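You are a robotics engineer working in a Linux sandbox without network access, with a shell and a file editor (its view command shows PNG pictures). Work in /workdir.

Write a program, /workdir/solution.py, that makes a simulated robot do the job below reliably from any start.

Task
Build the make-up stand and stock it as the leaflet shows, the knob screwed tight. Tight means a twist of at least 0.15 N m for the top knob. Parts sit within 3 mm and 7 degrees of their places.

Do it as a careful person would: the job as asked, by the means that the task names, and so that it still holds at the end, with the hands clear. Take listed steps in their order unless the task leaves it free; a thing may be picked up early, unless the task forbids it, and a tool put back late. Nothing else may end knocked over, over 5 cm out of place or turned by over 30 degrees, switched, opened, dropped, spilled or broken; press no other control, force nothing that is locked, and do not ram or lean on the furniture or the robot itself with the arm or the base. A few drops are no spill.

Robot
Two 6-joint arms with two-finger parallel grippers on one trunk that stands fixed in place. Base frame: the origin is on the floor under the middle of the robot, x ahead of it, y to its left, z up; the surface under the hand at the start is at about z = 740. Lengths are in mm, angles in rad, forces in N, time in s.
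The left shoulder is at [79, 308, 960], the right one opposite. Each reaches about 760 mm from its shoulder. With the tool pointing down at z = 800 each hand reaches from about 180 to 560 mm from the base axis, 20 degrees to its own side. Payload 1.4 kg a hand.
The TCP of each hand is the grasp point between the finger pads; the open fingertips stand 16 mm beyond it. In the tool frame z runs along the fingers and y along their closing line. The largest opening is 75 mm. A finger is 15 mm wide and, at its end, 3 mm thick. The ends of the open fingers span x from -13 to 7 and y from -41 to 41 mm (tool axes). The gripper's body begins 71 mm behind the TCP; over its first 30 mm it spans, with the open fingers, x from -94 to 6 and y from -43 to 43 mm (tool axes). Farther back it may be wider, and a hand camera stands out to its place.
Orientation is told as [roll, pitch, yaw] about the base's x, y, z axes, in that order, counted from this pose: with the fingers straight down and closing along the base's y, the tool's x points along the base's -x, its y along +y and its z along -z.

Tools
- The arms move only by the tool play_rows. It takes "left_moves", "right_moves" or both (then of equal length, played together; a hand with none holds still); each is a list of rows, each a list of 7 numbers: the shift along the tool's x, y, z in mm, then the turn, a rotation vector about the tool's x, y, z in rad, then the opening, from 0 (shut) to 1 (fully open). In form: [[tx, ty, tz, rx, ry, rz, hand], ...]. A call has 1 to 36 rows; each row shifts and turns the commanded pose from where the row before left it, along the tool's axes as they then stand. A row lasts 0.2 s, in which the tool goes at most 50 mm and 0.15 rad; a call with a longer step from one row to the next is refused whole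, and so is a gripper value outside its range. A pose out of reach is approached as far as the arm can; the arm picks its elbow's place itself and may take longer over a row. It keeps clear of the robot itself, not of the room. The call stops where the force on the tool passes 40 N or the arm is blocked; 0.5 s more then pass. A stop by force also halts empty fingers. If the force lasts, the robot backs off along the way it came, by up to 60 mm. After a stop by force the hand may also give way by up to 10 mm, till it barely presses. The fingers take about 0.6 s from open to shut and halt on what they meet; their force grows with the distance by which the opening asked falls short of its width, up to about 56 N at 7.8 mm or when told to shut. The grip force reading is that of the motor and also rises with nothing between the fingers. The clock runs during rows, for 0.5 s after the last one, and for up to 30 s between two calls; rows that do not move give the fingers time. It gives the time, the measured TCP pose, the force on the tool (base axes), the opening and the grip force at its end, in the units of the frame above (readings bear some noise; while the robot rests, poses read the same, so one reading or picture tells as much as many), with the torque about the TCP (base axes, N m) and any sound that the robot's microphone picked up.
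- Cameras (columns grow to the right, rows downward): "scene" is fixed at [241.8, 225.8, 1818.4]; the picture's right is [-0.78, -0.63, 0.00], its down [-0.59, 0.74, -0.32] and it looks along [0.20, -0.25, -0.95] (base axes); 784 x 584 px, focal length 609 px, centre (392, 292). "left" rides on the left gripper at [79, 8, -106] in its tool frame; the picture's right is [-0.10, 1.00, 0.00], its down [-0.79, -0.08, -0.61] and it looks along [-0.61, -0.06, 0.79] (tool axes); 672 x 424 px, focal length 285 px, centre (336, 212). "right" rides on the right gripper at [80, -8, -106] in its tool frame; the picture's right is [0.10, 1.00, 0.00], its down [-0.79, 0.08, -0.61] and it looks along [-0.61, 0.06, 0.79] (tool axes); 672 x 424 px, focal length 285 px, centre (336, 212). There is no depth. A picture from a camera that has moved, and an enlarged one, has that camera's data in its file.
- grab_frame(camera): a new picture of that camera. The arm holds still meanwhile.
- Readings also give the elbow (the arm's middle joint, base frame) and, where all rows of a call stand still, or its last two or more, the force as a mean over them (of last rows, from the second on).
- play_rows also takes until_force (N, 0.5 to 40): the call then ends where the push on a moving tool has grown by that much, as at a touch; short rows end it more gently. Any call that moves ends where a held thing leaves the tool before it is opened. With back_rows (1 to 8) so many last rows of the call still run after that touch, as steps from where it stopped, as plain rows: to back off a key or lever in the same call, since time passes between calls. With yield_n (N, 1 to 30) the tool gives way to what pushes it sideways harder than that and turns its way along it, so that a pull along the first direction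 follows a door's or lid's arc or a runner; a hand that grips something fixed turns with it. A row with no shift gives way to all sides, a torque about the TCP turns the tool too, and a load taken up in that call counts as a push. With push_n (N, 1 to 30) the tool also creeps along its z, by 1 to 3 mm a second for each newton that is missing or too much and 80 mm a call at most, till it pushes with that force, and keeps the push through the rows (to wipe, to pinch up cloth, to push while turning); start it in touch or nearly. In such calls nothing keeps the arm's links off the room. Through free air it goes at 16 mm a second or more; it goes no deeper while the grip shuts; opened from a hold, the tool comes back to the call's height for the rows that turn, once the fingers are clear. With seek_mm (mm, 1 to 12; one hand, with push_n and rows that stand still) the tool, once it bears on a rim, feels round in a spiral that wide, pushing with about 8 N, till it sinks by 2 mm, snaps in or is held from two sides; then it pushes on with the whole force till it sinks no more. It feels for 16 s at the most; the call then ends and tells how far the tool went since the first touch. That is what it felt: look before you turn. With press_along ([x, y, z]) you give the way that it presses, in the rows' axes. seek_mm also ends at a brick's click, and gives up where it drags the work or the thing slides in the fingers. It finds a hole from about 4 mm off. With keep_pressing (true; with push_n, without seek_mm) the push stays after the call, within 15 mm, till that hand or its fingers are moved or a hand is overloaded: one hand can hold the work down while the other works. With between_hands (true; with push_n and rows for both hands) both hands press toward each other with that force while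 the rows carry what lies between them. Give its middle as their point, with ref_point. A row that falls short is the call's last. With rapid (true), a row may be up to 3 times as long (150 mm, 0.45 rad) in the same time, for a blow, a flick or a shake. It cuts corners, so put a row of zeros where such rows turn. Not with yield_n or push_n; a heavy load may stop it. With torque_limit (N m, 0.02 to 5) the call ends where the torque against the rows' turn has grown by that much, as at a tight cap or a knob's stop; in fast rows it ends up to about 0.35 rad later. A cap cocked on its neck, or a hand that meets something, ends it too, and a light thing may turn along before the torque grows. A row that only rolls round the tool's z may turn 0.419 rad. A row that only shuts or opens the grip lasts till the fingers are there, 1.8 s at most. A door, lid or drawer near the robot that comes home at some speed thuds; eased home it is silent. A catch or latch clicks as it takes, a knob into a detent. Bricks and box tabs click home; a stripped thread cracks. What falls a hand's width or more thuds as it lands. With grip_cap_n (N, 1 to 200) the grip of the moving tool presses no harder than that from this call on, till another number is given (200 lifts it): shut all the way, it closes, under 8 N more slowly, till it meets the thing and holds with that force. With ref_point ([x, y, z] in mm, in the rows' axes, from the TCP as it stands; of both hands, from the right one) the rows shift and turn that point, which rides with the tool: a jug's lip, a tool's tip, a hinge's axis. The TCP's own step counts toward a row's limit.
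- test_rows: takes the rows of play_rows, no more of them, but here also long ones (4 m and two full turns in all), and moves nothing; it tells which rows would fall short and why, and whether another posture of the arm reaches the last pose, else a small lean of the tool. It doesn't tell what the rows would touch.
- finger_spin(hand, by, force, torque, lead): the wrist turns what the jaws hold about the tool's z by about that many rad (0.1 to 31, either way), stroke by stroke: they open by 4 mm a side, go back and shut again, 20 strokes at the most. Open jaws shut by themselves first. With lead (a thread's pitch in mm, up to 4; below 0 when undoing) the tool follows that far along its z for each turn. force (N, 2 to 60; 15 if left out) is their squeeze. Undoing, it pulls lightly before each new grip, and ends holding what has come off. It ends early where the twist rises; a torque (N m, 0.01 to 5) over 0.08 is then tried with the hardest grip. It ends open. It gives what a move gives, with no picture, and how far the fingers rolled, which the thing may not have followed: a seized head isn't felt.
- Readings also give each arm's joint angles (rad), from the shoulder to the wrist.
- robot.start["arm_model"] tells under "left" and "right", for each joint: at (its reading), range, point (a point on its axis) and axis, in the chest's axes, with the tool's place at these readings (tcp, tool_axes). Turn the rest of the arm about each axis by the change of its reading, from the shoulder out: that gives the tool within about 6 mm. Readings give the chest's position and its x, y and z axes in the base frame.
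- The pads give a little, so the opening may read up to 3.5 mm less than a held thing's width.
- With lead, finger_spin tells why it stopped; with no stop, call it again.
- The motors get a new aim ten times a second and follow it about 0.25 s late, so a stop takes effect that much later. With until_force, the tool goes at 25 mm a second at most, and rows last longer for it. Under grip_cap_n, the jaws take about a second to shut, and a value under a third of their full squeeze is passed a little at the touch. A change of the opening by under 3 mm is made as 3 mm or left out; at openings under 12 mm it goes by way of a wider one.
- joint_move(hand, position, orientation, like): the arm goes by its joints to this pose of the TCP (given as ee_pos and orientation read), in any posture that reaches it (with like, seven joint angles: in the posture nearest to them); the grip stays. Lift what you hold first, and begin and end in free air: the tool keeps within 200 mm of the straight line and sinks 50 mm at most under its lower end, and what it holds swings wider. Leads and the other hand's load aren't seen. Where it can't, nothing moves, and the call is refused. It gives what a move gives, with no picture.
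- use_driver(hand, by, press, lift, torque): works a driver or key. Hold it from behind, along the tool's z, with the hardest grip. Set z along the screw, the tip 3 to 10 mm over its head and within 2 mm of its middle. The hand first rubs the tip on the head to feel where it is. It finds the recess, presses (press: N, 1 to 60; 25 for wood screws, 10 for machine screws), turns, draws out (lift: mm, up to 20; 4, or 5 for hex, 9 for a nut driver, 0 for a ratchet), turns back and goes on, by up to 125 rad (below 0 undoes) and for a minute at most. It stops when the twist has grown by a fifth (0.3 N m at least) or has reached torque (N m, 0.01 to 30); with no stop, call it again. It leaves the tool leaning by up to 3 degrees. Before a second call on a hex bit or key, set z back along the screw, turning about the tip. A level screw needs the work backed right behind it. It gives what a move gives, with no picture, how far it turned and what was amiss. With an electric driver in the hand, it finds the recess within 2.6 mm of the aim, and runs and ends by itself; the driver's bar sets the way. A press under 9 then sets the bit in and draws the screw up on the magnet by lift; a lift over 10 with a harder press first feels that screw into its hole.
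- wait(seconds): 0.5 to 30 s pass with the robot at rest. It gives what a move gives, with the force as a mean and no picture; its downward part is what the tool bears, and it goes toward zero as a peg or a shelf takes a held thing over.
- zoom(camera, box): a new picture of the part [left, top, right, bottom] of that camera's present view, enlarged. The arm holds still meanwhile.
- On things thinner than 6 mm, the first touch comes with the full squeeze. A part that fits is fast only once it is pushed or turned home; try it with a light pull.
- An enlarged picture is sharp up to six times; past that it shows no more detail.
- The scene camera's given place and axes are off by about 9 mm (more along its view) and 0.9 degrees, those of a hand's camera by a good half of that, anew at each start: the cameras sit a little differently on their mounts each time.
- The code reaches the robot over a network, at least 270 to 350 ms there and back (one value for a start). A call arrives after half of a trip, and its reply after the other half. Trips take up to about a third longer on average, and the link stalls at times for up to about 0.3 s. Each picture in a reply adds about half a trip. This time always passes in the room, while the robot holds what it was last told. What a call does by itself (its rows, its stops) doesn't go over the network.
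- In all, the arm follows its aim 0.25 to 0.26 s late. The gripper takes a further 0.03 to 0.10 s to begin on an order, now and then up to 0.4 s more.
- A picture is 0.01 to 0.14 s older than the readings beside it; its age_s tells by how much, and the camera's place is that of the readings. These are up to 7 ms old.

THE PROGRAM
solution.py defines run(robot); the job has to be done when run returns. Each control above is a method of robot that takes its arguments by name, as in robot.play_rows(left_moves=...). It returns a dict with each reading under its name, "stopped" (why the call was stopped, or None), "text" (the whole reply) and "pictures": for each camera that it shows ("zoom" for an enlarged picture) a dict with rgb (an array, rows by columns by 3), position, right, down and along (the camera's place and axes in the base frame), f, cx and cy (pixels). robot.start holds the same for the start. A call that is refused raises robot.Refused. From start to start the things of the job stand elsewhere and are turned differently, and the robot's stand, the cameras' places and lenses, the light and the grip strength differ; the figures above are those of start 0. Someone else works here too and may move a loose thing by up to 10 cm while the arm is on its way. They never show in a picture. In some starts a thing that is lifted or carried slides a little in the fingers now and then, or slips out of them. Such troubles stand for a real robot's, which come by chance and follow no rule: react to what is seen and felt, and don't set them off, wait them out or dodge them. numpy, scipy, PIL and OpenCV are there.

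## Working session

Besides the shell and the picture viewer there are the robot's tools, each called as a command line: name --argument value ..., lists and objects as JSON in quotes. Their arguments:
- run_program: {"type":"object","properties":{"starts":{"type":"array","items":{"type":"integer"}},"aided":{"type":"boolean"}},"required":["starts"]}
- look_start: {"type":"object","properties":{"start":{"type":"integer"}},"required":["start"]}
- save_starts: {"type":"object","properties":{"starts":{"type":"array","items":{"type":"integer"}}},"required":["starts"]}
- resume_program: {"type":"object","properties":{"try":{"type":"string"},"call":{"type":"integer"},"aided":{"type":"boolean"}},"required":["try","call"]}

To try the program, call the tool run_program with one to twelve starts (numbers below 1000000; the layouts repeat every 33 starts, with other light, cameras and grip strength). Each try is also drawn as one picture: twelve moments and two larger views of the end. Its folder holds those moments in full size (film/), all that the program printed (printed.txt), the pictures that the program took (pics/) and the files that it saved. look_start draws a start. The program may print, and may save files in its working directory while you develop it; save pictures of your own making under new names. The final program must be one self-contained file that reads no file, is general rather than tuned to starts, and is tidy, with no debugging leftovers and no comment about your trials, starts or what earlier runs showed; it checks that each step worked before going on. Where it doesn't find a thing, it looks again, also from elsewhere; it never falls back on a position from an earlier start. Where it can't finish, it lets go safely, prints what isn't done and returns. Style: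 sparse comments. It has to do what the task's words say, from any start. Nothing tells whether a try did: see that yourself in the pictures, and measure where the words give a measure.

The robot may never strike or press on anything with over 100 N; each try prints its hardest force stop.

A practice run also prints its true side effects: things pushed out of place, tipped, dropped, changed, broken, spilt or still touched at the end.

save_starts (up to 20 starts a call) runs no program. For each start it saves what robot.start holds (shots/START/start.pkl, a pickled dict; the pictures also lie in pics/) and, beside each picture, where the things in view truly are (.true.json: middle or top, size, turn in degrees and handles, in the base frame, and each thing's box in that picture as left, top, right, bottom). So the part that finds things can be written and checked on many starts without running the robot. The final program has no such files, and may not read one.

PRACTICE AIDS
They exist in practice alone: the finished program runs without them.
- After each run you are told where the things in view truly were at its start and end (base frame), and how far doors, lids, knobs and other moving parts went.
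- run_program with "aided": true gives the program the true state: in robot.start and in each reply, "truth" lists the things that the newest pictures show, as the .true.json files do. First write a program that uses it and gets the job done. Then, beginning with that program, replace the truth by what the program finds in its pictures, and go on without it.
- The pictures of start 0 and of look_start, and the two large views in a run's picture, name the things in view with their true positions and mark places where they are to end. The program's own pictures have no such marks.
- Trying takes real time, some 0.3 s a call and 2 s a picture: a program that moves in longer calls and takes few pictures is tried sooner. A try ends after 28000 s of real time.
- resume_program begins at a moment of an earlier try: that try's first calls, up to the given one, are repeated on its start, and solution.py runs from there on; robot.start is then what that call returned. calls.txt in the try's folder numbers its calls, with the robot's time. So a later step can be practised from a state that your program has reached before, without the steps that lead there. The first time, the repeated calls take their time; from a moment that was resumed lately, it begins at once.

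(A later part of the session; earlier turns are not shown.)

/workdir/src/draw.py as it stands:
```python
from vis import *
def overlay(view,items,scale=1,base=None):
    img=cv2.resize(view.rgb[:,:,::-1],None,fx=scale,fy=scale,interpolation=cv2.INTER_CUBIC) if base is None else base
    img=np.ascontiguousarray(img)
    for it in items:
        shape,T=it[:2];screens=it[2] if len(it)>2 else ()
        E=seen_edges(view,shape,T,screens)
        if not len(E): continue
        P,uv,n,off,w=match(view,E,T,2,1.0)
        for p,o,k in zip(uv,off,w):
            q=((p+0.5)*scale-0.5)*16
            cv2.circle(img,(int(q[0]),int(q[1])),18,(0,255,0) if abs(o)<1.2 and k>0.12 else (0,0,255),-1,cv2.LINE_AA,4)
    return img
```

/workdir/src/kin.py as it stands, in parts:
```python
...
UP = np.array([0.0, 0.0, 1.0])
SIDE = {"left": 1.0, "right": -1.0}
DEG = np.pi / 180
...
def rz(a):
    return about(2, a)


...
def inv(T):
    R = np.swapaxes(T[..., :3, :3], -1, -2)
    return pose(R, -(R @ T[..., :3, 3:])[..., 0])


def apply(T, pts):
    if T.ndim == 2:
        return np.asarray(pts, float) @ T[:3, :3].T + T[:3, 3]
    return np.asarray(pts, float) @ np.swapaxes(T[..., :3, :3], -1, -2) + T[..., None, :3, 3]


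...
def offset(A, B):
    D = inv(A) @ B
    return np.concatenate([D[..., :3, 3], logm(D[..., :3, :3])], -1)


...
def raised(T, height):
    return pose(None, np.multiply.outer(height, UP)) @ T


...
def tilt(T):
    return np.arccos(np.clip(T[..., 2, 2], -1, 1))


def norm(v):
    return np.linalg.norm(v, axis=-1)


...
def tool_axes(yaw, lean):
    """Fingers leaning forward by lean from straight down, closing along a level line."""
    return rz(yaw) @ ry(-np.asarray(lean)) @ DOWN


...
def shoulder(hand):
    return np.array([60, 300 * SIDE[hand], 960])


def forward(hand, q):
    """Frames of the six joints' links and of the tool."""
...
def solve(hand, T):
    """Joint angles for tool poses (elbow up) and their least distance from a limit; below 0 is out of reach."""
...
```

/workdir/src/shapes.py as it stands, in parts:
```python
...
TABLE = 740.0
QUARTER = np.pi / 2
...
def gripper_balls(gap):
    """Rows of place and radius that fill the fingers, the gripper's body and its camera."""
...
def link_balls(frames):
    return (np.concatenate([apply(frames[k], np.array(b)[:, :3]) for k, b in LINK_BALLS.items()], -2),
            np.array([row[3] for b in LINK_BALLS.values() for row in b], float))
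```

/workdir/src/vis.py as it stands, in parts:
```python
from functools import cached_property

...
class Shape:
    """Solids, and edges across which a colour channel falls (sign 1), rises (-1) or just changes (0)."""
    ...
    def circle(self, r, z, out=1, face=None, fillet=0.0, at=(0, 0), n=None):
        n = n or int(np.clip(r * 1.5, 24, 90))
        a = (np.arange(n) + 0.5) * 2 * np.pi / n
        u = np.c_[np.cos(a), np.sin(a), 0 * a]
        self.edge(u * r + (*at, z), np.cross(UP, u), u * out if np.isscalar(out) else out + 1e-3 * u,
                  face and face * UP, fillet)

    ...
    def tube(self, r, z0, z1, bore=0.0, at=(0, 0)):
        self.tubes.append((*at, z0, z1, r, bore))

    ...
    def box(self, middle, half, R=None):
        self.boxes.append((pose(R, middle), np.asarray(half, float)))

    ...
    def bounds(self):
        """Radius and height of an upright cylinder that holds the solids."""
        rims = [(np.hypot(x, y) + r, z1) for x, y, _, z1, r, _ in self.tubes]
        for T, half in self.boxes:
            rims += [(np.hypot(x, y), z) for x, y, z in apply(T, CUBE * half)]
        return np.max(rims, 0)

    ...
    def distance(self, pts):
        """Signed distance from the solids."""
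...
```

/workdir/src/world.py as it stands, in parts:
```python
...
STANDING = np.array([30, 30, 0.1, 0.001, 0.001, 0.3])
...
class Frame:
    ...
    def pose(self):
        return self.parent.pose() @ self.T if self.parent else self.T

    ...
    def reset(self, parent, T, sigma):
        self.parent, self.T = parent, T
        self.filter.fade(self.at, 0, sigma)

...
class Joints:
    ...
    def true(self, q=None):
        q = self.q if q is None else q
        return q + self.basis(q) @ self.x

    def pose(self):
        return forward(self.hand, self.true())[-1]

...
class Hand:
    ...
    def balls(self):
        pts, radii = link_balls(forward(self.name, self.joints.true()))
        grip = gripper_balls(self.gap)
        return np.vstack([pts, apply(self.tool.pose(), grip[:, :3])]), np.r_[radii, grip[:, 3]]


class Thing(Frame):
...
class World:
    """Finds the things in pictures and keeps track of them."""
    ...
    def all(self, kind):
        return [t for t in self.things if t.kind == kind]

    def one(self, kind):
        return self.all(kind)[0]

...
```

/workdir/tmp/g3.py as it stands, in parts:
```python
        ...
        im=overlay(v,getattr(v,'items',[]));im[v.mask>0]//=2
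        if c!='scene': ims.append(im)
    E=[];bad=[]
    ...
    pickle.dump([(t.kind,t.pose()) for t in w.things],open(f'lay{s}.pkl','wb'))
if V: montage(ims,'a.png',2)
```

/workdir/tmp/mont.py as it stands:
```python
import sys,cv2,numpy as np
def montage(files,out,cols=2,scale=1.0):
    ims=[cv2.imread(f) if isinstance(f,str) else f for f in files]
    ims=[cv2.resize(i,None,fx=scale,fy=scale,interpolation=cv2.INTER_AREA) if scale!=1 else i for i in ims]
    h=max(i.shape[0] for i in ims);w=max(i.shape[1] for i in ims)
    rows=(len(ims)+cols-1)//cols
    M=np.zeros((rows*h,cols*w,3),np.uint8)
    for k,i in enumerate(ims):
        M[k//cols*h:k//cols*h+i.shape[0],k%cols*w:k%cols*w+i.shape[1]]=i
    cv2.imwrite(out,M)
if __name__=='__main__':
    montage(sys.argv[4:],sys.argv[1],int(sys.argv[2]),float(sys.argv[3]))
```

View /workdir/tmp/a.png

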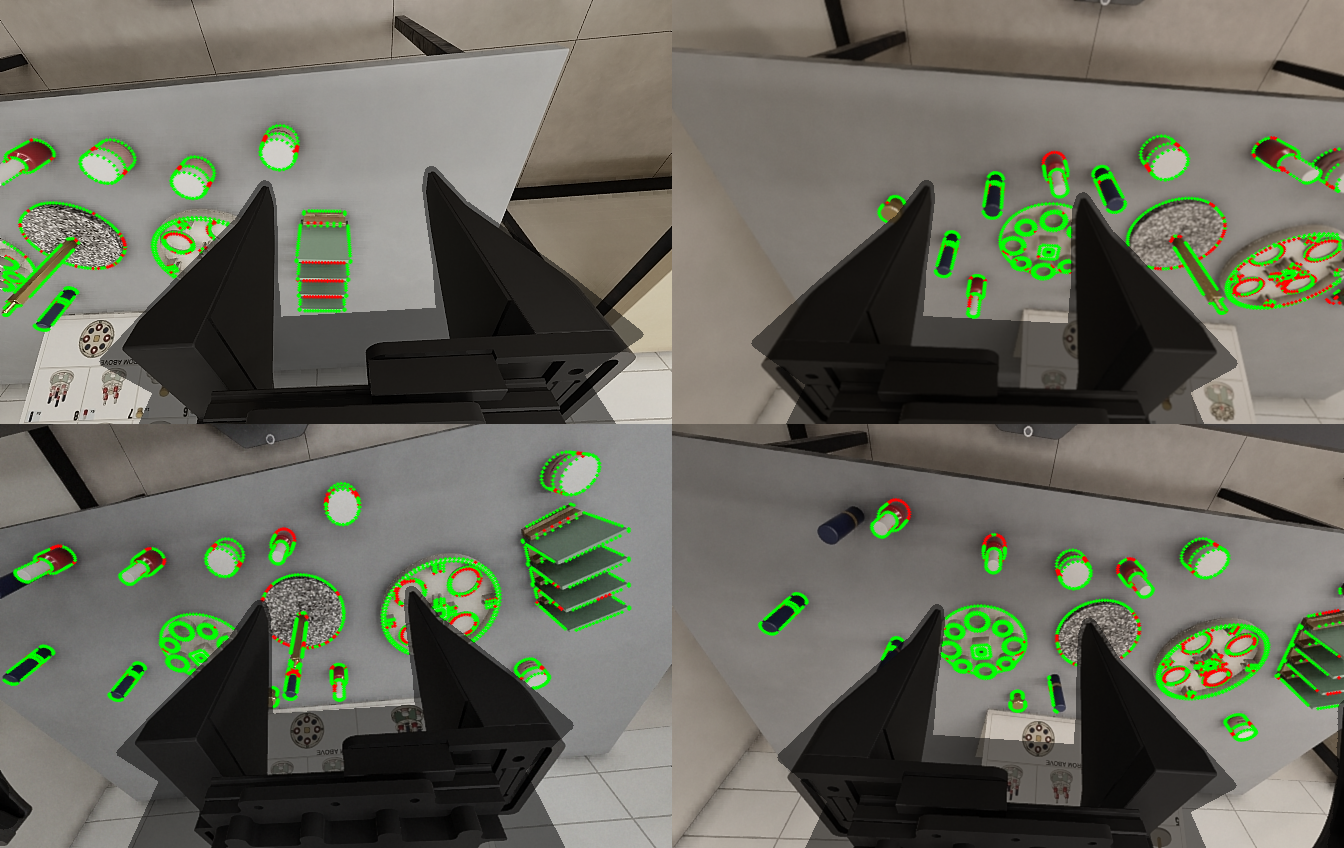

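```bash
cd /workdir/tmp && (python3 g3.py 0 1 2 3 4 5 6 7 8 9 > o1.txt 2>&1 & python3 g3.py 10 11 12 13 14 15 16 17 18 19 > o2.txt 2>&1; wait; cat o1.txt o2.txt)
```

```text
start 0 20s missing [] unmatched ['lipstick', 'varnish'] err [ 7.  -4.6] [3.3 0.5] 
start 1 18s missing ['lipstick', 'varnish', 'jar', 'knob'] unmatched ['panel', 'varnish', 'jar', 'jar', 'jar', 'large tier', 'small tier', 'varnish'] err [ -3.3 -24.7] [13.2  2.1] 
start 2 31s missing [] unmatched ['lipstick', 'varnish'] err [-11.    7.6] [4.6 1.8] 
start 3 18s missing [] unmatched ['lipstick', 'varnish', 'varnish'] err [  2.2 -10.3] [2.8 1.2] 
start 4 14s missing [] unmatched ['lipstick', 'varnish'] err [-3.6 18.6] [0.5 1. ] 
start 5 24s missing [] unmatched ['lipstick', 'varnish'] err [ 11.  -13.9] [2.5 2.9] 
start 6 27s missing [] unmatched ['varnish', 'lipstick'] err [-9.3  1.4] [2.9 2. ] 
start 7 27s missing ['lipstick'] unmatched ['lipstick'] err [-3.9  7.9] [4.1 2.5] 
start 8 10s missing [] unmatched ['lipstick', 'varnish'] err [ -0.3 -10.2] [2.6 1.7] 
start 9 24s missing [] unmatched ['lipstick', 'varnish'] err [-0.5 -5.4] [7.5 5. ] 
start 10 31s missing [] unmatched ['lipstick', 'varnish'] err [ 2.2 -1. ] [2.6 3.5] 
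start 11 22s missing [] unmatched ['varnish'] err [-10.7   2.6] [1.6 1.5] 
start 12 26s missing ['base'] unmatched ['lipstick', 'varnish'] err [ 5.5 24.6] [3.8 3.1] 
start 13 16s missing [] unmatched ['varnish', 'lipstick'] err [-4.3  9.8] [5.1 7.4] 
start 14 25s missing ['leaflet'] unmatched ['lipstick', 'lipstick', 'lipstick', 'varnish', 'varnish', 'varnish', 'jar', 'large tier'] err [-3.5 -9.4] [11.1 24. ] 
start 15 27s missing [] unmatched ['lipstick', 'varnish'] err [9.3 1.7] [13.   1.2] 
start 16 27s missing ['large tier', 'jar'] unmatched ['lipstick', 'varnish'] err [-2.  -3.8] [0.8 0.9] 
start 17 15s missing [] unmatched ['lipstick', 'varnish'] err [ 13.7 -16.4] [2.8 0.9] 
start 18 23s missing [] unmatched ['lipstick', 'varnish'] err [10.1 10.9] [3.3 1.1] 
start 19 18s missing ['large tier', 'jar'] unmatched ['small tier', 'lipstick', 'lipstick', 'lipstick', 'lipstick', 'varnish', 'varnish', 'varnish', 'varnish'] err [ 14.  -20.5] [1.4 1.2] 
```

```bash
cd /workdir/tmp && sed -i "s/        if c!='scene': ims.append(im)/        ims.append(im if c!='scene' else cv2.resize(im,None,fx=.73,fy=.73))/; s/montage(ims,'a.png',2)/montage(ims,'a.png',3)/" g3.py && rm -f a.png && python3 g3.py 1 14 19 12
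```

```text
scene 0 
left 9 rac:0.66/94/2 bas:0.62/208/9 pan:0.84/19/1 pan:0.62/40/1 pan:0.51/39/1 pan:0.74/50/1 jar:0.67/97/10 jar:0.71/95/1 var:0.88/88/3
right 2 lar:0.63/246/15 var:0.84/87/14
start 1 18s missing ['lipstick', 'varnish', 'jar', 'knob'] unmatched ['panel', 'varnish', 'jar', 'jar', 'jar', 'large tier', 'small tier', 'varnish'] err [ -3.3 -24.7] [13.2  2.1] [array([-0.7,  4.7, -6.4,  1.4, -1.3,  1.1]), array([-0.4,  5.5, -6.1, -0.4,  1.6,  1.5])]
scene 0 
left 4 rac:0.34/89/4 sma:0.11/509/27 sma:0.86/505/21 pan:0.00/27/0 pan:0.12/17/0 pan:0.18/28/2 pan:0.21/28/3 jar:0.04/96/0 jar:0.84/82/0 jar:0.02/95/0 jar:0.82/44/0 var:0.12/88/14 var:0.87/87/0
right 11 lar:0.77/386/29 rac:0.22/59/3 sma:0.17/501/7 sma:0.98/514/3 bas:0.52/54/2 pan:0.26/38/0 pan:0.24/33/1 jar:0.86/97/18 jar:0.05/95/0 jar:0.76/96/0 jar:0.05/95/0 jar:0.85/72/0 jar:0.05/96/0 jar:0.83/95/0 var:0.07/86/0 var:0.91/86/0 var:0.00/86/0 var:0.79/87/0 var:0.05/86/0 var:0.05/88/0 lip:0.26/53/0 lip:0.00/78/0 lip:0.92/86/1 lip:0.24/50/4 lip:0.00/96/0 lip:0.89/96/1
start 14 20s missing ['leaflet'] unmatched ['lipstick', 'lipstick', 'lipstick', 'varnish', 'varnish', 'varnish', 'jar', 'large tier'] err [-3.5 -9.4] [11.1 24. ] [array([-3.3, -0.4, -0.5,  1. , -0.7, -3.5]), array([ 1.8,  4. , -5. ,  3.2,  0.1, -2. ])]
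scene 0 
left 0 rac:0.33/30/0 sma:0.14/485/12 sma:0.16/461/12
right 7 sma:0.91/156/9 kno:0.98/46/4 var:0.91/81/5 var:0.88/86/3 lip:0.80/46/3 lip:0.83/64/1 lip:0.84/96/6
start 19 14s missing ['large tier', 'jar'] unmatched ['small tier', 'lipstick', 'lipstick', 'lipstick', 'lipstick', 'varnish', 'varnish', 'varnish', 'varnish'] err [ 14.  -20.5] [1.4 1.2] [array([0., 0., 0., 0., 0., 0.]), array([ 1. , -4.2,  4.2,  2.8, -3.1,  0.7])]
scene 0 
left 6 lar:0.74/556/12 rac:0.53/40/1 sma:0.97/513/5 pan:0.00/16/0 pan:0.31/36/3 pan:0.20/41/2 pan:0.26/50/3 jar:0.81/95/3 var:0.79/87/1 var:0.83/87/1 var:1.00/20/2
right 16 lar:0.57/437/9 rac:0.67/48/1 sma:0.94/348/12 pan:0.93/28/7 pan:0.29/21/0 pan:0.11/18/0 jar:0.80/97/3 jar:0.74/96/2 jar:0.37/27/0 jar:0.77/95/8 kno:0.98/42/1 var:0.79/86/1 var:0.77/88/0 var:0.96/24/2 var:0.80/88/1 lip:0.84/83/1 lip:0.66/71/0 lip:0.83/96/1 lip:0.89/96/1
start 12 24s missing ['base'] unmatched ['lipstick', 'varnish'] err [ 5.5 24.6] [3.8 3.1] [array([ 3.9,  1. , -1.4,  0.6,  2.9,  3.4]), array([-2.3, -3.4,  3.9, -0.5, -0.1, -0.1])]
```

View /workdir/tmp/a.png

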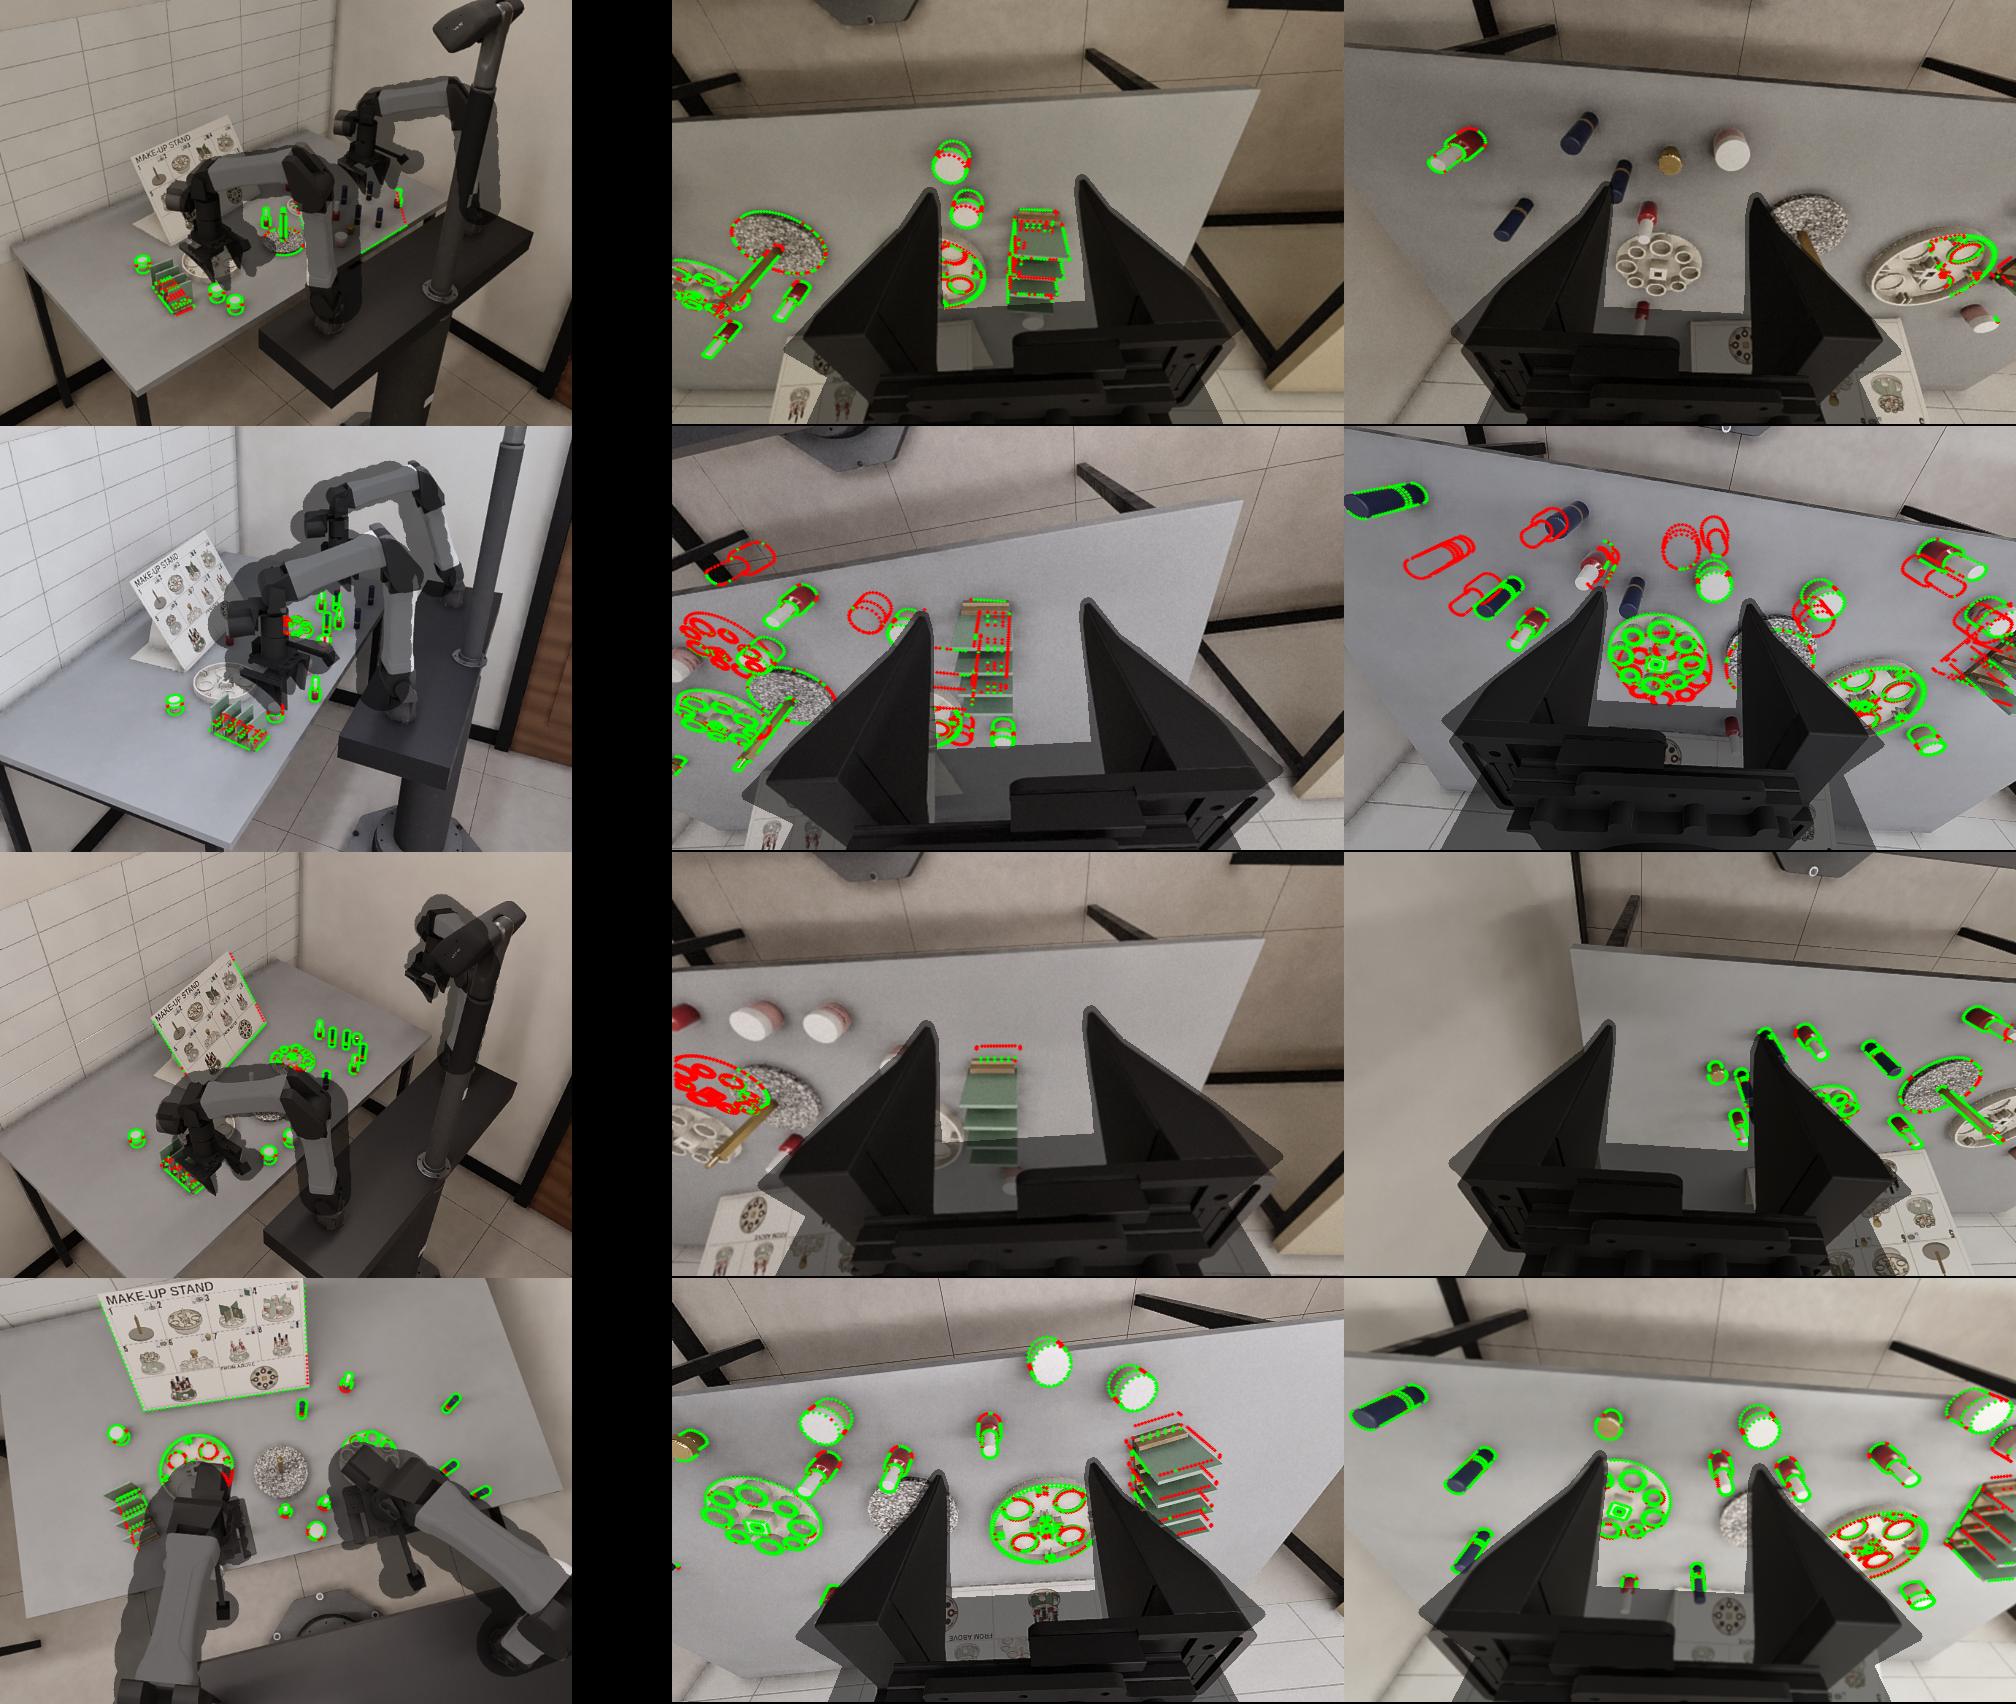

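```bash
cd /workdir
cat > src/plan.py <<'E'
from world import *

# T is the tool's pose in the thing's frame; the fingers open by spare on each side, and let go at drop above the seat.
Grasp = namedtuple("Grasp", "T width spare merit drop", defaults=(0.0,))
# T is the thing's final pose in the parent; it enters from mouth above that.
Seat = namedtuple("Seat", "parent T mouth")
Move = namedtuple("Move", "score thing seat hand grasp pick")

ROOMY = 40.0
BACK = 50.0
LIFT = 28.0
LET_GO = 3.5


def leaning(at, width, spare, leans, yaw=0.0, merit=0.0, drop=0.0):
    return [Grasp(pose(tool_axes(yaw, lean * DEG), at), width, spare, merit - (lean / 25) ** 2, drop) for lean in leans]


GRASPS = {
    "jar": leaning(33 * UP, 39, 7, (0, 15, 24, 32, 40, 48)),
    "varnish": leaning(57 * UP, 16.4, 8, (0, 15, 25, 35, 42, 50)),
    "lipstick": leaning(60 * UP, 20, 8, (0, 15, 25, 35, 42, 50)),
    "knob": leaning(28 * UP, 28, 7, (0, 15, 25, 35, 42, 48)),
    "small tier": leaning(23.5 * UP, 28, 6, (0, 15, 25, 35, 42)),
    "large tier": [g for a in (-21 * DEG, 21 * DEG) for side in (-1, 1)
                   for g in leaning(rz(a) @ (86, 0, 23), 4, 6, (0, 15, 25, 33, 40), a + side * QUARTER)],
    "panel": [g for x in (-14, 0, 14) for g in leaning((x, 0, 63), 5, 7, (0, 15, 28, 40), merit=-abs(x) / 20)]
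    + [g for drop in (0, 7) for g in leaning(69 * UP, 69, 3, (20, 30, 38, 46), QUARTER, -4 - drop / 2, drop)],
    "base": leaning(111 * UP, 12, 6, (10, 22, 32, 42)),
}


def seats(world, kind):
    def four(parent, radius, first, mouth):
        return [Seat(world.one(parent), pose(rz(first + k * QUARTER)) @ pose(None, (radius, 0, 4)), mouth) for k in range(4)]

    if kind in ("large tier", "small tier", "knob"):
        z = {"large tier": 12, "small tier": 92, "knob": 118}[kind]
        return [Seat(world.one("base"), pose(None, z * UP), 132 - z)]
    return four(*{"panel": ("large tier", 48.5, 0, 16.5), "jar": ("large tier", 56, QUARTER / 2, 5),
                  "varnish": ("small tier", 53, 0, 13.5), "lipstick": ("small tier", 53, QUARTER / 2, 13.5)}[kind])


def seat_pose(seat):
    return seat.parent.pose() @ seat.T if seat.parent else seat.T


def turns(shape):
    """The turns after which a shape is the same."""
    return pose(rz(np.arange(0, 2 * np.pi - 0.01, shape.period or 12 * DEG)))


def backed(T, way):
    return T @ pose(None, np.multiply.outer(way, -UP))


def between(q0, q1, step=0.03):
    return np.linspace(q0, q1, int(np.abs(q1 - q0).max() / step) + 2)


def travel(T):
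    """The way between successive poses, with a turn counted by the sweep of the hand."""
    x = offset(T[:-1], T[1:])
    return np.maximum(norm(x[:, :3]), 320 * norm(x[:, 3:]))


TRUNK = Shape()
TRUNK.box((10, 0, 840), (125, 425, 55))
TRUNK.tube(60, 800, 1900, at=(-40, 0))


class Planner:
    """Chooses grasps and ways that are in reach and touch nothing."""

    def __init__(self, world):
        self.world = world

    def room(self, name, q, gap, skip=(), load=None, other=False):
        """Clearance of the arm, and of the points that it carries, at each posture."""
        frames, grip = forward(name, q), gripper_balls(gap)
        grip[:, 3] += np.clip(-grip[:, 2] / 25 - 0.6, 0, 4)
        if load is not None:
            grip = np.vstack([grip, np.c_[load, np.zeros(len(load))]])
        links, radii = link_balls(frames)
        pts = np.concatenate([links, apply(frames[-1], grip[:, :3])], 1)
        radii = np.r_[radii + 4, grip[:, 3]]
        gaps = np.minimum(pts[..., 2] - TABLE, 690 - np.abs(pts[..., 1])) - radii
        solids = [(t.shape, t.pose()) for t in self.world.things if t not in skip and not t.lost]
        for shape, T in solids:
            middle, half = apply(T, UP * shape.bounds[1] / 2), shape.bounds[1] / 2
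            size = np.hypot(shape.bounds[0], half)
            rows = np.flatnonzero(norm(frames[-1][:, :3, 3] - middle) < size + 330)
            i, k = np.nonzero(((pts[rows] - middle) ** 2).sum(-1) < (size + radii + ROOMY) ** 2)
            i = rows[i]
            gaps[i, k] = np.minimum(gaps[i, k], shape.distance(apply(inv(T), pts[i, k])) - radii[k])
        i, k = np.nonzero((pts[..., 0] < 240) & (np.arange(len(radii)) > 8))
        gaps[i, k] = np.minimum(gaps[i, k], TRUNK.distance(pts[i, k]) - radii[k])
        least = gaps.min(1)
        if other:
            theirs, sizes = self.world.hands["left" if name == "right" else "right"].balls()
            theirs, sizes, big = theirs[sizes > 0], sizes[sizes > 0], radii > 10
            least = np.minimum(least, (norm(pts[:, big, None] - theirs) - radii[big, None] - sizes).min((1, 2)) - 30)
        return np.minimum(least, ROOMY)

    def rate(self, name, T, backs, lifts, gap, width, skip):
        """Scores grasp poses by the reach and the clearance on the way back along the fingers and straight up."""
        stations = [(backed(T, b), gap) for b in backs] + [(raised(T, h), width) for h in lifts]
        solved = [solve(name, S) for S, _ in stations]
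        margin = np.min([m for _, m in solved], 0)
        clear = np.where(margin > 0.09, ROOMY, -1.0)
        for (q, _), (_, opening) in zip(solved, stations):
            ok = clear > 1.5
            if ok.any():
                clear[ok] = np.minimum(clear[ok], self.room(name, q[ok], opening, skip))
        twist = (solved[0][0][..., 4] - QUARTER) ** 2 + 0.6 * solved[0][0][..., 5] ** 2
        return np.where(clear > 1.5, 20 - 14 / np.maximum(clear, 1.5) - 0.45 / np.maximum(margin, 0.09) - twist, -np.inf)

    def picks(self, thing, name, grasp, W=None):
        T = (thing.pose() if W is None else W) @ turns(thing.shape) @ grasp.T
        return T, self.rate(name, T, (0, 14, 30, BACK), (LIFT,), grasp.width + 2 * grasp.spare, grasp.width, [thing])

    def places(self, thing, name, grasp, seat):
        T = raised(seat_pose(seat), grasp.drop) @ turns(thing.shape) @ grasp.T
        lifts = np.r_[np.arange(12, seat.mouth + 6, 25), seat.mouth + 14] - grasp.drop
        return T, self.rate(name, T, (0, 14, 30, BACK), lifts, min(grasp.width + 2 * LET_GO, 75), grasp.width, [thing])

    def options(self, things):
        """For each thing, hand and grasp that can take it, the best score and pose."""
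        found = {}
        for thing in things:
            for name in SIDE:
                for k, grasp in enumerate(GRASPS[thing.kind]):
                    T, score = self.picks(thing, name, grasp)
                    if score.max() > -np.inf:
                        found.setdefault((name, k), []).append((thing, score.max() + grasp.merit, T[score.argmax()]))
        return found

    def moves(self, options, free):
        """The best pairing of things with seats, as far as it can be done now."""
        best = {}
        for (name, k), takes in options.items():
            grasp = GRASPS[takes[0][0].kind][k]
            for n, seat in enumerate(free):
                ease = self.places(takes[0][0], name, grasp, seat)[1].max()
                for thing, score, T in takes:
                    if score + ease > best.get((thing, n), (-np.inf,))[0]:
                        best[thing, n] = Move(score + ease, thing, seat, name, grasp, T)
        things = list({thing: 0 for thing, _ in best})
        pairings = ([best[pair] for pair in zip(things, order) if pair in best]
                    for order in permutations(range(max(len(free), len(things))), len(things)))
        return max(pairings, key=lambda moves: sum(m.score + 100 for m in moves))

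    def cost(self, name, q, gap, skip, load, floor):
        clear = self.room(name, q, gap, skip, load, True)
        if clear.min() < floor:
            return np.inf
        return travel(forward(name, q)[-1]) @ (1 + (np.maximum(ROOMY - clear[1:], 0) / (np.maximum(clear[1:], 0) + 4)) ** 2)

    def route(self, name, q0, q1, gap, skip=(), load=None):
        """Postures from q0 to q1, over two high points; None if there is no way."""
        floor = min(6.0, self.room(name, np.array([q0, q1]), gap, skip, load, True).min() - 1)
        legs = []
        for q in (q0, q1):
            T = forward(name, q)[-1]
            out = (T[:3, 3] - shoulder(name)) * (1, 1, 0)
            shifts = [h * UP - pull * out / norm(out) for h in (0, 35, 75, 125, 190) for pull in (0, 0.35 * h + 10, h + 50)]
            vias, margin = solve(name, pose(None, shifts) @ T)
            vias[0], margin[0] = q, 1
            legs.append([(self.cost(name, between(q, v), gap, skip, load, floor), v) for v in vias[margin > 0.06]])
        pairs = [(c0 + c1, travel(forward(name, between(a, b, 0.2))[-1]).sum(), a, b) for c0, a in legs[0] for c1, b in legs[1]]
        best, way = np.inf, None
        for ends, length, a, b in sorted(pairs, key=lambda p: p[0] + p[1]):
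            if ends + length >= best:
                break
            total = ends + self.cost(name, between(a, b, 0.04), gap, skip, load, floor)
            if total < best:
                best, way = total, np.vstack([between(q0, a), between(a, b), between(b, q1)])
        return way
E
sed -i 's/^from functools import cached_property/from functools import cached_property, lru_cache\nfrom itertools import permutations/' src/vis.py
cat > tmp/h1.py <<'E'
import sys;sys.path.insert(0,'/workdir/src');sys.path.insert(0,'/workdir/tmp')
from plan import *
import pickle,json,time
np.set_printoptions(precision=1,suppress=True,linewidth=170)
class R: pass
def load(s):
    r=R();r.start=pickle.load(open(f'../shots/{s}/start.pkl','rb'));w=World(r)
    for k,T in pickle.load(open(f'lay{s}.pkl','rb')): w.things.append(Thing(w.filter,k,None,T,STANDING))
    return w
if __name__=='__main__':
  for s in map(int,sys.argv[1:]):
    w=load(s);p=Planner(w);t=time.time();o=[]
    for kind in('large tier','panel','jar','small tier','knob','varnish','lipstick'):
        free=seats(w,kind);todo=w.all(kind);oo=[]
        while todo:
            op=p.options(todo);m=p.moves(op,free)
            if m:
                m=min(m,key=lambda m:m.score);th,seat=m.thing,m.seat
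                oo.append(f"{m.hand[0]}{np.degrees(np.pi-tilt(m.grasp.T)):.0f}{'e' if m.grasp.width>60 else ''}:{m.score:.0f}")
            else:
                th,seat=todo[0],free[0];oo.append('X' if any(x[0] is th for v in op.values() for x in v) else 'P')
            th.reset(seat.parent,seat.T,STANDING);todo.remove(th);free=[f for f in free if f is not seat]
        o.append(' '.join(oo))
    print(s,w.one('base').T[:2,3].round(),'%.0fs'%(time.time()-t),' | '.join(o))
E
cd tmp && (python3 h1.py 0 2 3 4 5 6 8 > o1.txt 2>&1 & python3 h1.py 9 10 11 13 15 17 18 > o2.txt 2>&1; wait; cat o1.txt o2.txt)
```

```text
0 [481.   4.] 20s l15:35 | l28:32 l28:33 l28:35 X | r48:32 l48:33 X X | X | r25:35 | r35:35 r25:36 r25:37 l25:37 | r35:35 l35:35 r25:36 r15:36
2 [ 504. -108.] 16s r40:33 | l40:29 l40:32 X X | r48:30 l48:33 X X | r25:34 | r48:29 | r35:36 r25:37 r15:37 r15:37 | r42:32 r35:34 r25:36 r15:37
3 [538.  10.] 10s l25:34 | l28:31 l28:35 X X | r48:30 l48:33 X X | r35:29 | r42:33 | r50:28 r42:34 r35:36 r25:36 | r42:34 l42:34 r35:35 r25:36
4 [543. -68.] 11s r40:33 | l28:32 X X X | l48:32 r48:33 X X | r35:33 | P | r42:30 r35:35 r25:37 r25:37 | r35:35 r35:35 r25:36 P
5 [529. 117.] 16s l33:34 | l28:32 l28:33 l28:35 X | l0:30 l48:31 X X | X | l48:31 | l35:35 l35:35 l25:37 l15:37 | r50:32 l50:32 r42:34 l25:36
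6 [450.  98.] 21s l15:35 | l15:33 l15:34 l15:35 l15:35 | l0:32 r48:32 l48:32 X | r35:31 | r48:33 | l25:35 l35:35 l35:36 l15:37 | r50:26 r50:32 r35:35 r25:36
8 [440.  60.] 20s l15:35 | l15:33 l0:34 l15:34 l15:35 | r48:29 l0:30 l0:31 l48:32 | r35:33 | r42:33 | r35:35 l35:36 r25:37 r25:37 | r42:33 r35:35 r15:36 r25:36
9 [486.   3.] 19s l25:35 | l28:29 l28:30 l15:33 l15:34 | r48:32 l48:33 X X | r25:32 | r25:35 | r50:28 l25:36 r25:36 r25:37 | r42:33 l35:35 r25:36 r15:36
10 [493.  94.] 16s l15:35 | l28:33 l15:34 X X | r48:27 l48:29 l48:31 X | r42:31 | r48:31 | l42:33 r35:36 l15:37 l15:37 | r50:28 r42:33 r42:34 l25:36
11 [450. -53.] 15s l25:34 | l28:28 l28:29 l28:33 l15:34 | r0:30 l48:32 r48:33 X | r15:34 | r15:36 | r35:36 r25:37 r15:37 r15:37 | r50:28 r50:30 r25:37 r15:37
13 [392.  44.] 21s l15:35 | l15:34 l15:35 l15:35 l15:36 | r0:31 l48:31 l0:31 l0:32 | r15:33 | r15:35 | r35:34 r15:36 r15:36 l25:37 | r35:35 r25:36 r25:37 r15:37
15 [475.  98.] 22s l15:34 | l28:33 l15:34 l15:35 X | l0:31 l0:31 l48:32 X | P | r35:34 | r35:35 l25:36 l15:37 l15:37 | l42:32 r25:35 l25:36 l15:37
17 [426. -34.] 21s l15:35 | l28:32 l28:32 l15:33 l15:34 | l48:30 l0:31 r0:31 X | r15:34 | r35:34 | r25:37 r15:37 l15:37 r15:37 | r35:35 r35:35 r15:36 r15:37
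18 [532.  90.] 15s l25:35 | l28:30 l0:31 l28:35 X | r40:32 l48:32 X X | X | r48:32 | l35:34 l25:37 l25:37 P | r42:33 l42:34 r35:35 l35:35
```

```bash
cd /workdir/tmp && cat > h2.py <<'E'
from h1 import *
import matplotlib;matplotlib.use('Agg');import matplotlib.pyplot as plt
E
python3 h2.py 2>&1 | tail -1; cat > h2.py <<'E'
from h1 import *
from mont import montage
def top(w,tag=''):
    im=np.full((480,760,3),255,np.uint8);px=lambda p:(int(380-p[1]*.6),int(520-p[0]*.6))
    for h in SIDE:
        for r in(500,600,690): cv2.circle(im,px(shoulder(h)),int(r*.6),(220,220,220),1)
    col={'jar':(200,120,255),'varnish':(0,0,255),'lipstick':(150,0,0),'knob':(0,180,220),'panel':(0,160,0)}
    for t in w.things:
        T=t.pose()
        for B,h in t.shape.boxes: cv2.polylines(im,[cv2.convexHull(np.array([px(p) for p in apply(T@B,CUBE*h)]))],True,col.get(t.kind,(90,90,90)))
        for x,y,_,_,r,_ in t.shape.tubes: cv2.circle(im,px(apply(T,(x,y,0))),int(r*.6),col.get(t.kind,(90,90,90)))
    cv2.putText(im,tag,(10,20),0,.6,(0,0,0));return im
if __name__=='__main__':
  ims=[]
  for s in map(int,sys.argv[1:]):
    w=load(s);p=Planner(w);ims.append(top(w,str(s)))
    for th in w.things:
        if th.kind in GRASPS and not p.options([th]): print(s,th.kind,th.T[:2,3],[round(norm((th.T[:3,3]-shoulder(h))[:2])) for h in SIDE])
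  montage(ims,'a.png',2)
E
rm -f a.png; python3 h2.py 4 15 18 2
```

```text
ModuleNotFoundError: No module named 'matplotlib'
4 lipstick [ 753.7 -273.6] [900, 694]
4 knob [ 774.5 -367.7] [978, 718]
15 small tier [ 659.8 -164.8] [759, 615]
2 knob [ 732.  -299.9] [901, 672]
```

View /workdir/tmp/a.png

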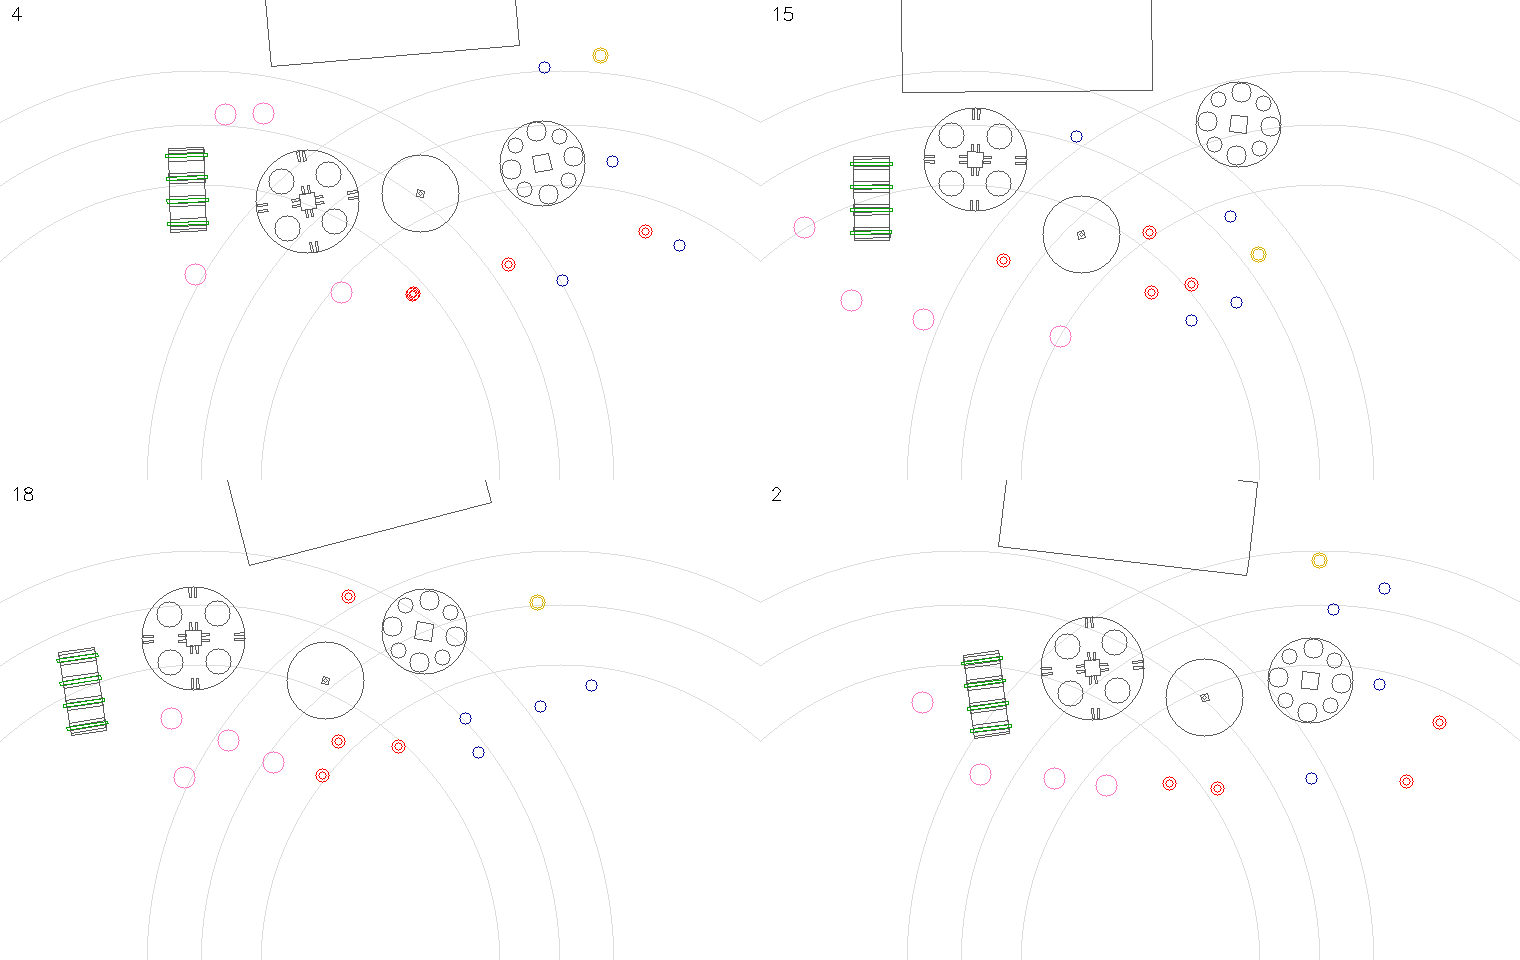

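```bash
cd /workdir && python3 - <<'E'
import json,glob,numpy as np
for s in range(20):
    tr=sum([json.load(open(f'shots/{s}/pics/000_{c}.true.json'))['things'] for c in('scene','left','right')],[])
    d={(x['name'].split()[-1][:4],round(min(np.hypot(x['centre'][0]-60,x['centre'][1]-y) for y in(300,-300)))) for x in tr if x['name']!='divider panel'}
    print(s,sorted(d,key=lambda x:-x[1])[:3],[(x['name'][:5],x['centre'][:2]) for x in tr if 'tier' in x['name']][:2])
E
```

```text
0 [('bott', 564), ('tier', 494), ('tier', 474)] [('large', [543.0, 198.0]), ('small', [520.0, -185.0])]
1 [('bott', 665), ('jar', 624), ('bott', 599)] [('large', [553.0, 284.0]), ('small', [589.0, -160.0])]
2 [('lips', 619), ('lips', 577), ('tier', 522)] [('large', [537.0, 88.0]), ('small', [520.0, -275.0])]
3 [('jar', 633), ('lips', 606), ('bott', 563)] [('large', [494.0, 188.0]), ('small', [556.0, -169.0])]
4 [('lips', 690), ('jar', 620), ('jar', 612)] [('large', [527.0, 138.0]), ('small', [591.0, -253.0])]
5 [('jar', 652), ('jar', 634), ('tier', 628)] [('large', [565.0, 327.0]), ('small', [646.0, -75.0])]
6 [('jar', 600), ('lips', 548), ('bott', 539)] [('large', [470.0, 310.0]), ('small', [480.0, -85.0])]
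7 [('bott', 651), ('bott', 596), ('tier', 486)] [('large', [542.0, 238.0]), ('small', [515.0, -128.0])]
8 [('jar', 594), ('lips', 591), ('lips', 522)] [('large', [481.0, 228.0]), ('small', [414.0, -126.0])]
9 [('bott', 625), ('jar', 567), ('tier', 514)] [('large', [543.0, 208.0]), ('small', [567.0, -218.0])]
10 [('bott', 606), ('tier', 506), ('lips', 498)] [('large', [544.0, 306.0]), ('small', [533.0, -121.0])]
11 [('jar', 613), ('bott', 541), ('lips', 541)] [('large', [495.0, 145.0]), ('small', [417.0, -233.0])]
12 [('bott', 673), ('jar', 670), ('lips', 668)] [('large', [591.0, 247.0]), ('small', [519.0, -166.0])]
13 [('bott', 521), ('jar', 519), ('lips', 516)] [('large', [425.0, 258.0]), ('small', [390.0, -151.0])]
14 [('bott', 656), ('jar', 574), ('tier', 508)] [('large', [564.0, 234.0]), ('small', [523.0, -115.0])]
15 [('tier', 634), ('lips', 624), ('tier', 553)] [('large', [613.0, 278.0]), ('small', [679.0, -161.0])]
16 [('tier', 464), ('tier', 429), ('bott', 384)] [('large', [489.0, 310.0]), ('small', [464.0, -72.0])]
17 [('lips', 577), ('lips', 575), ('jar', 563)] [('large', [507.0, 124.0]), ('small', [446.0, -262.0])]
18 [('bott', 664), ('tier', 608), ('tier', 555)] [('large', [615.0, 321.0]), ('small', [621.0, -65.0])]
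19 [('jar', 642), ('bott', 598), ('tier', 533)] [('large', [574.0, 247.0]), ('small', [573.0, -156.0])]
```

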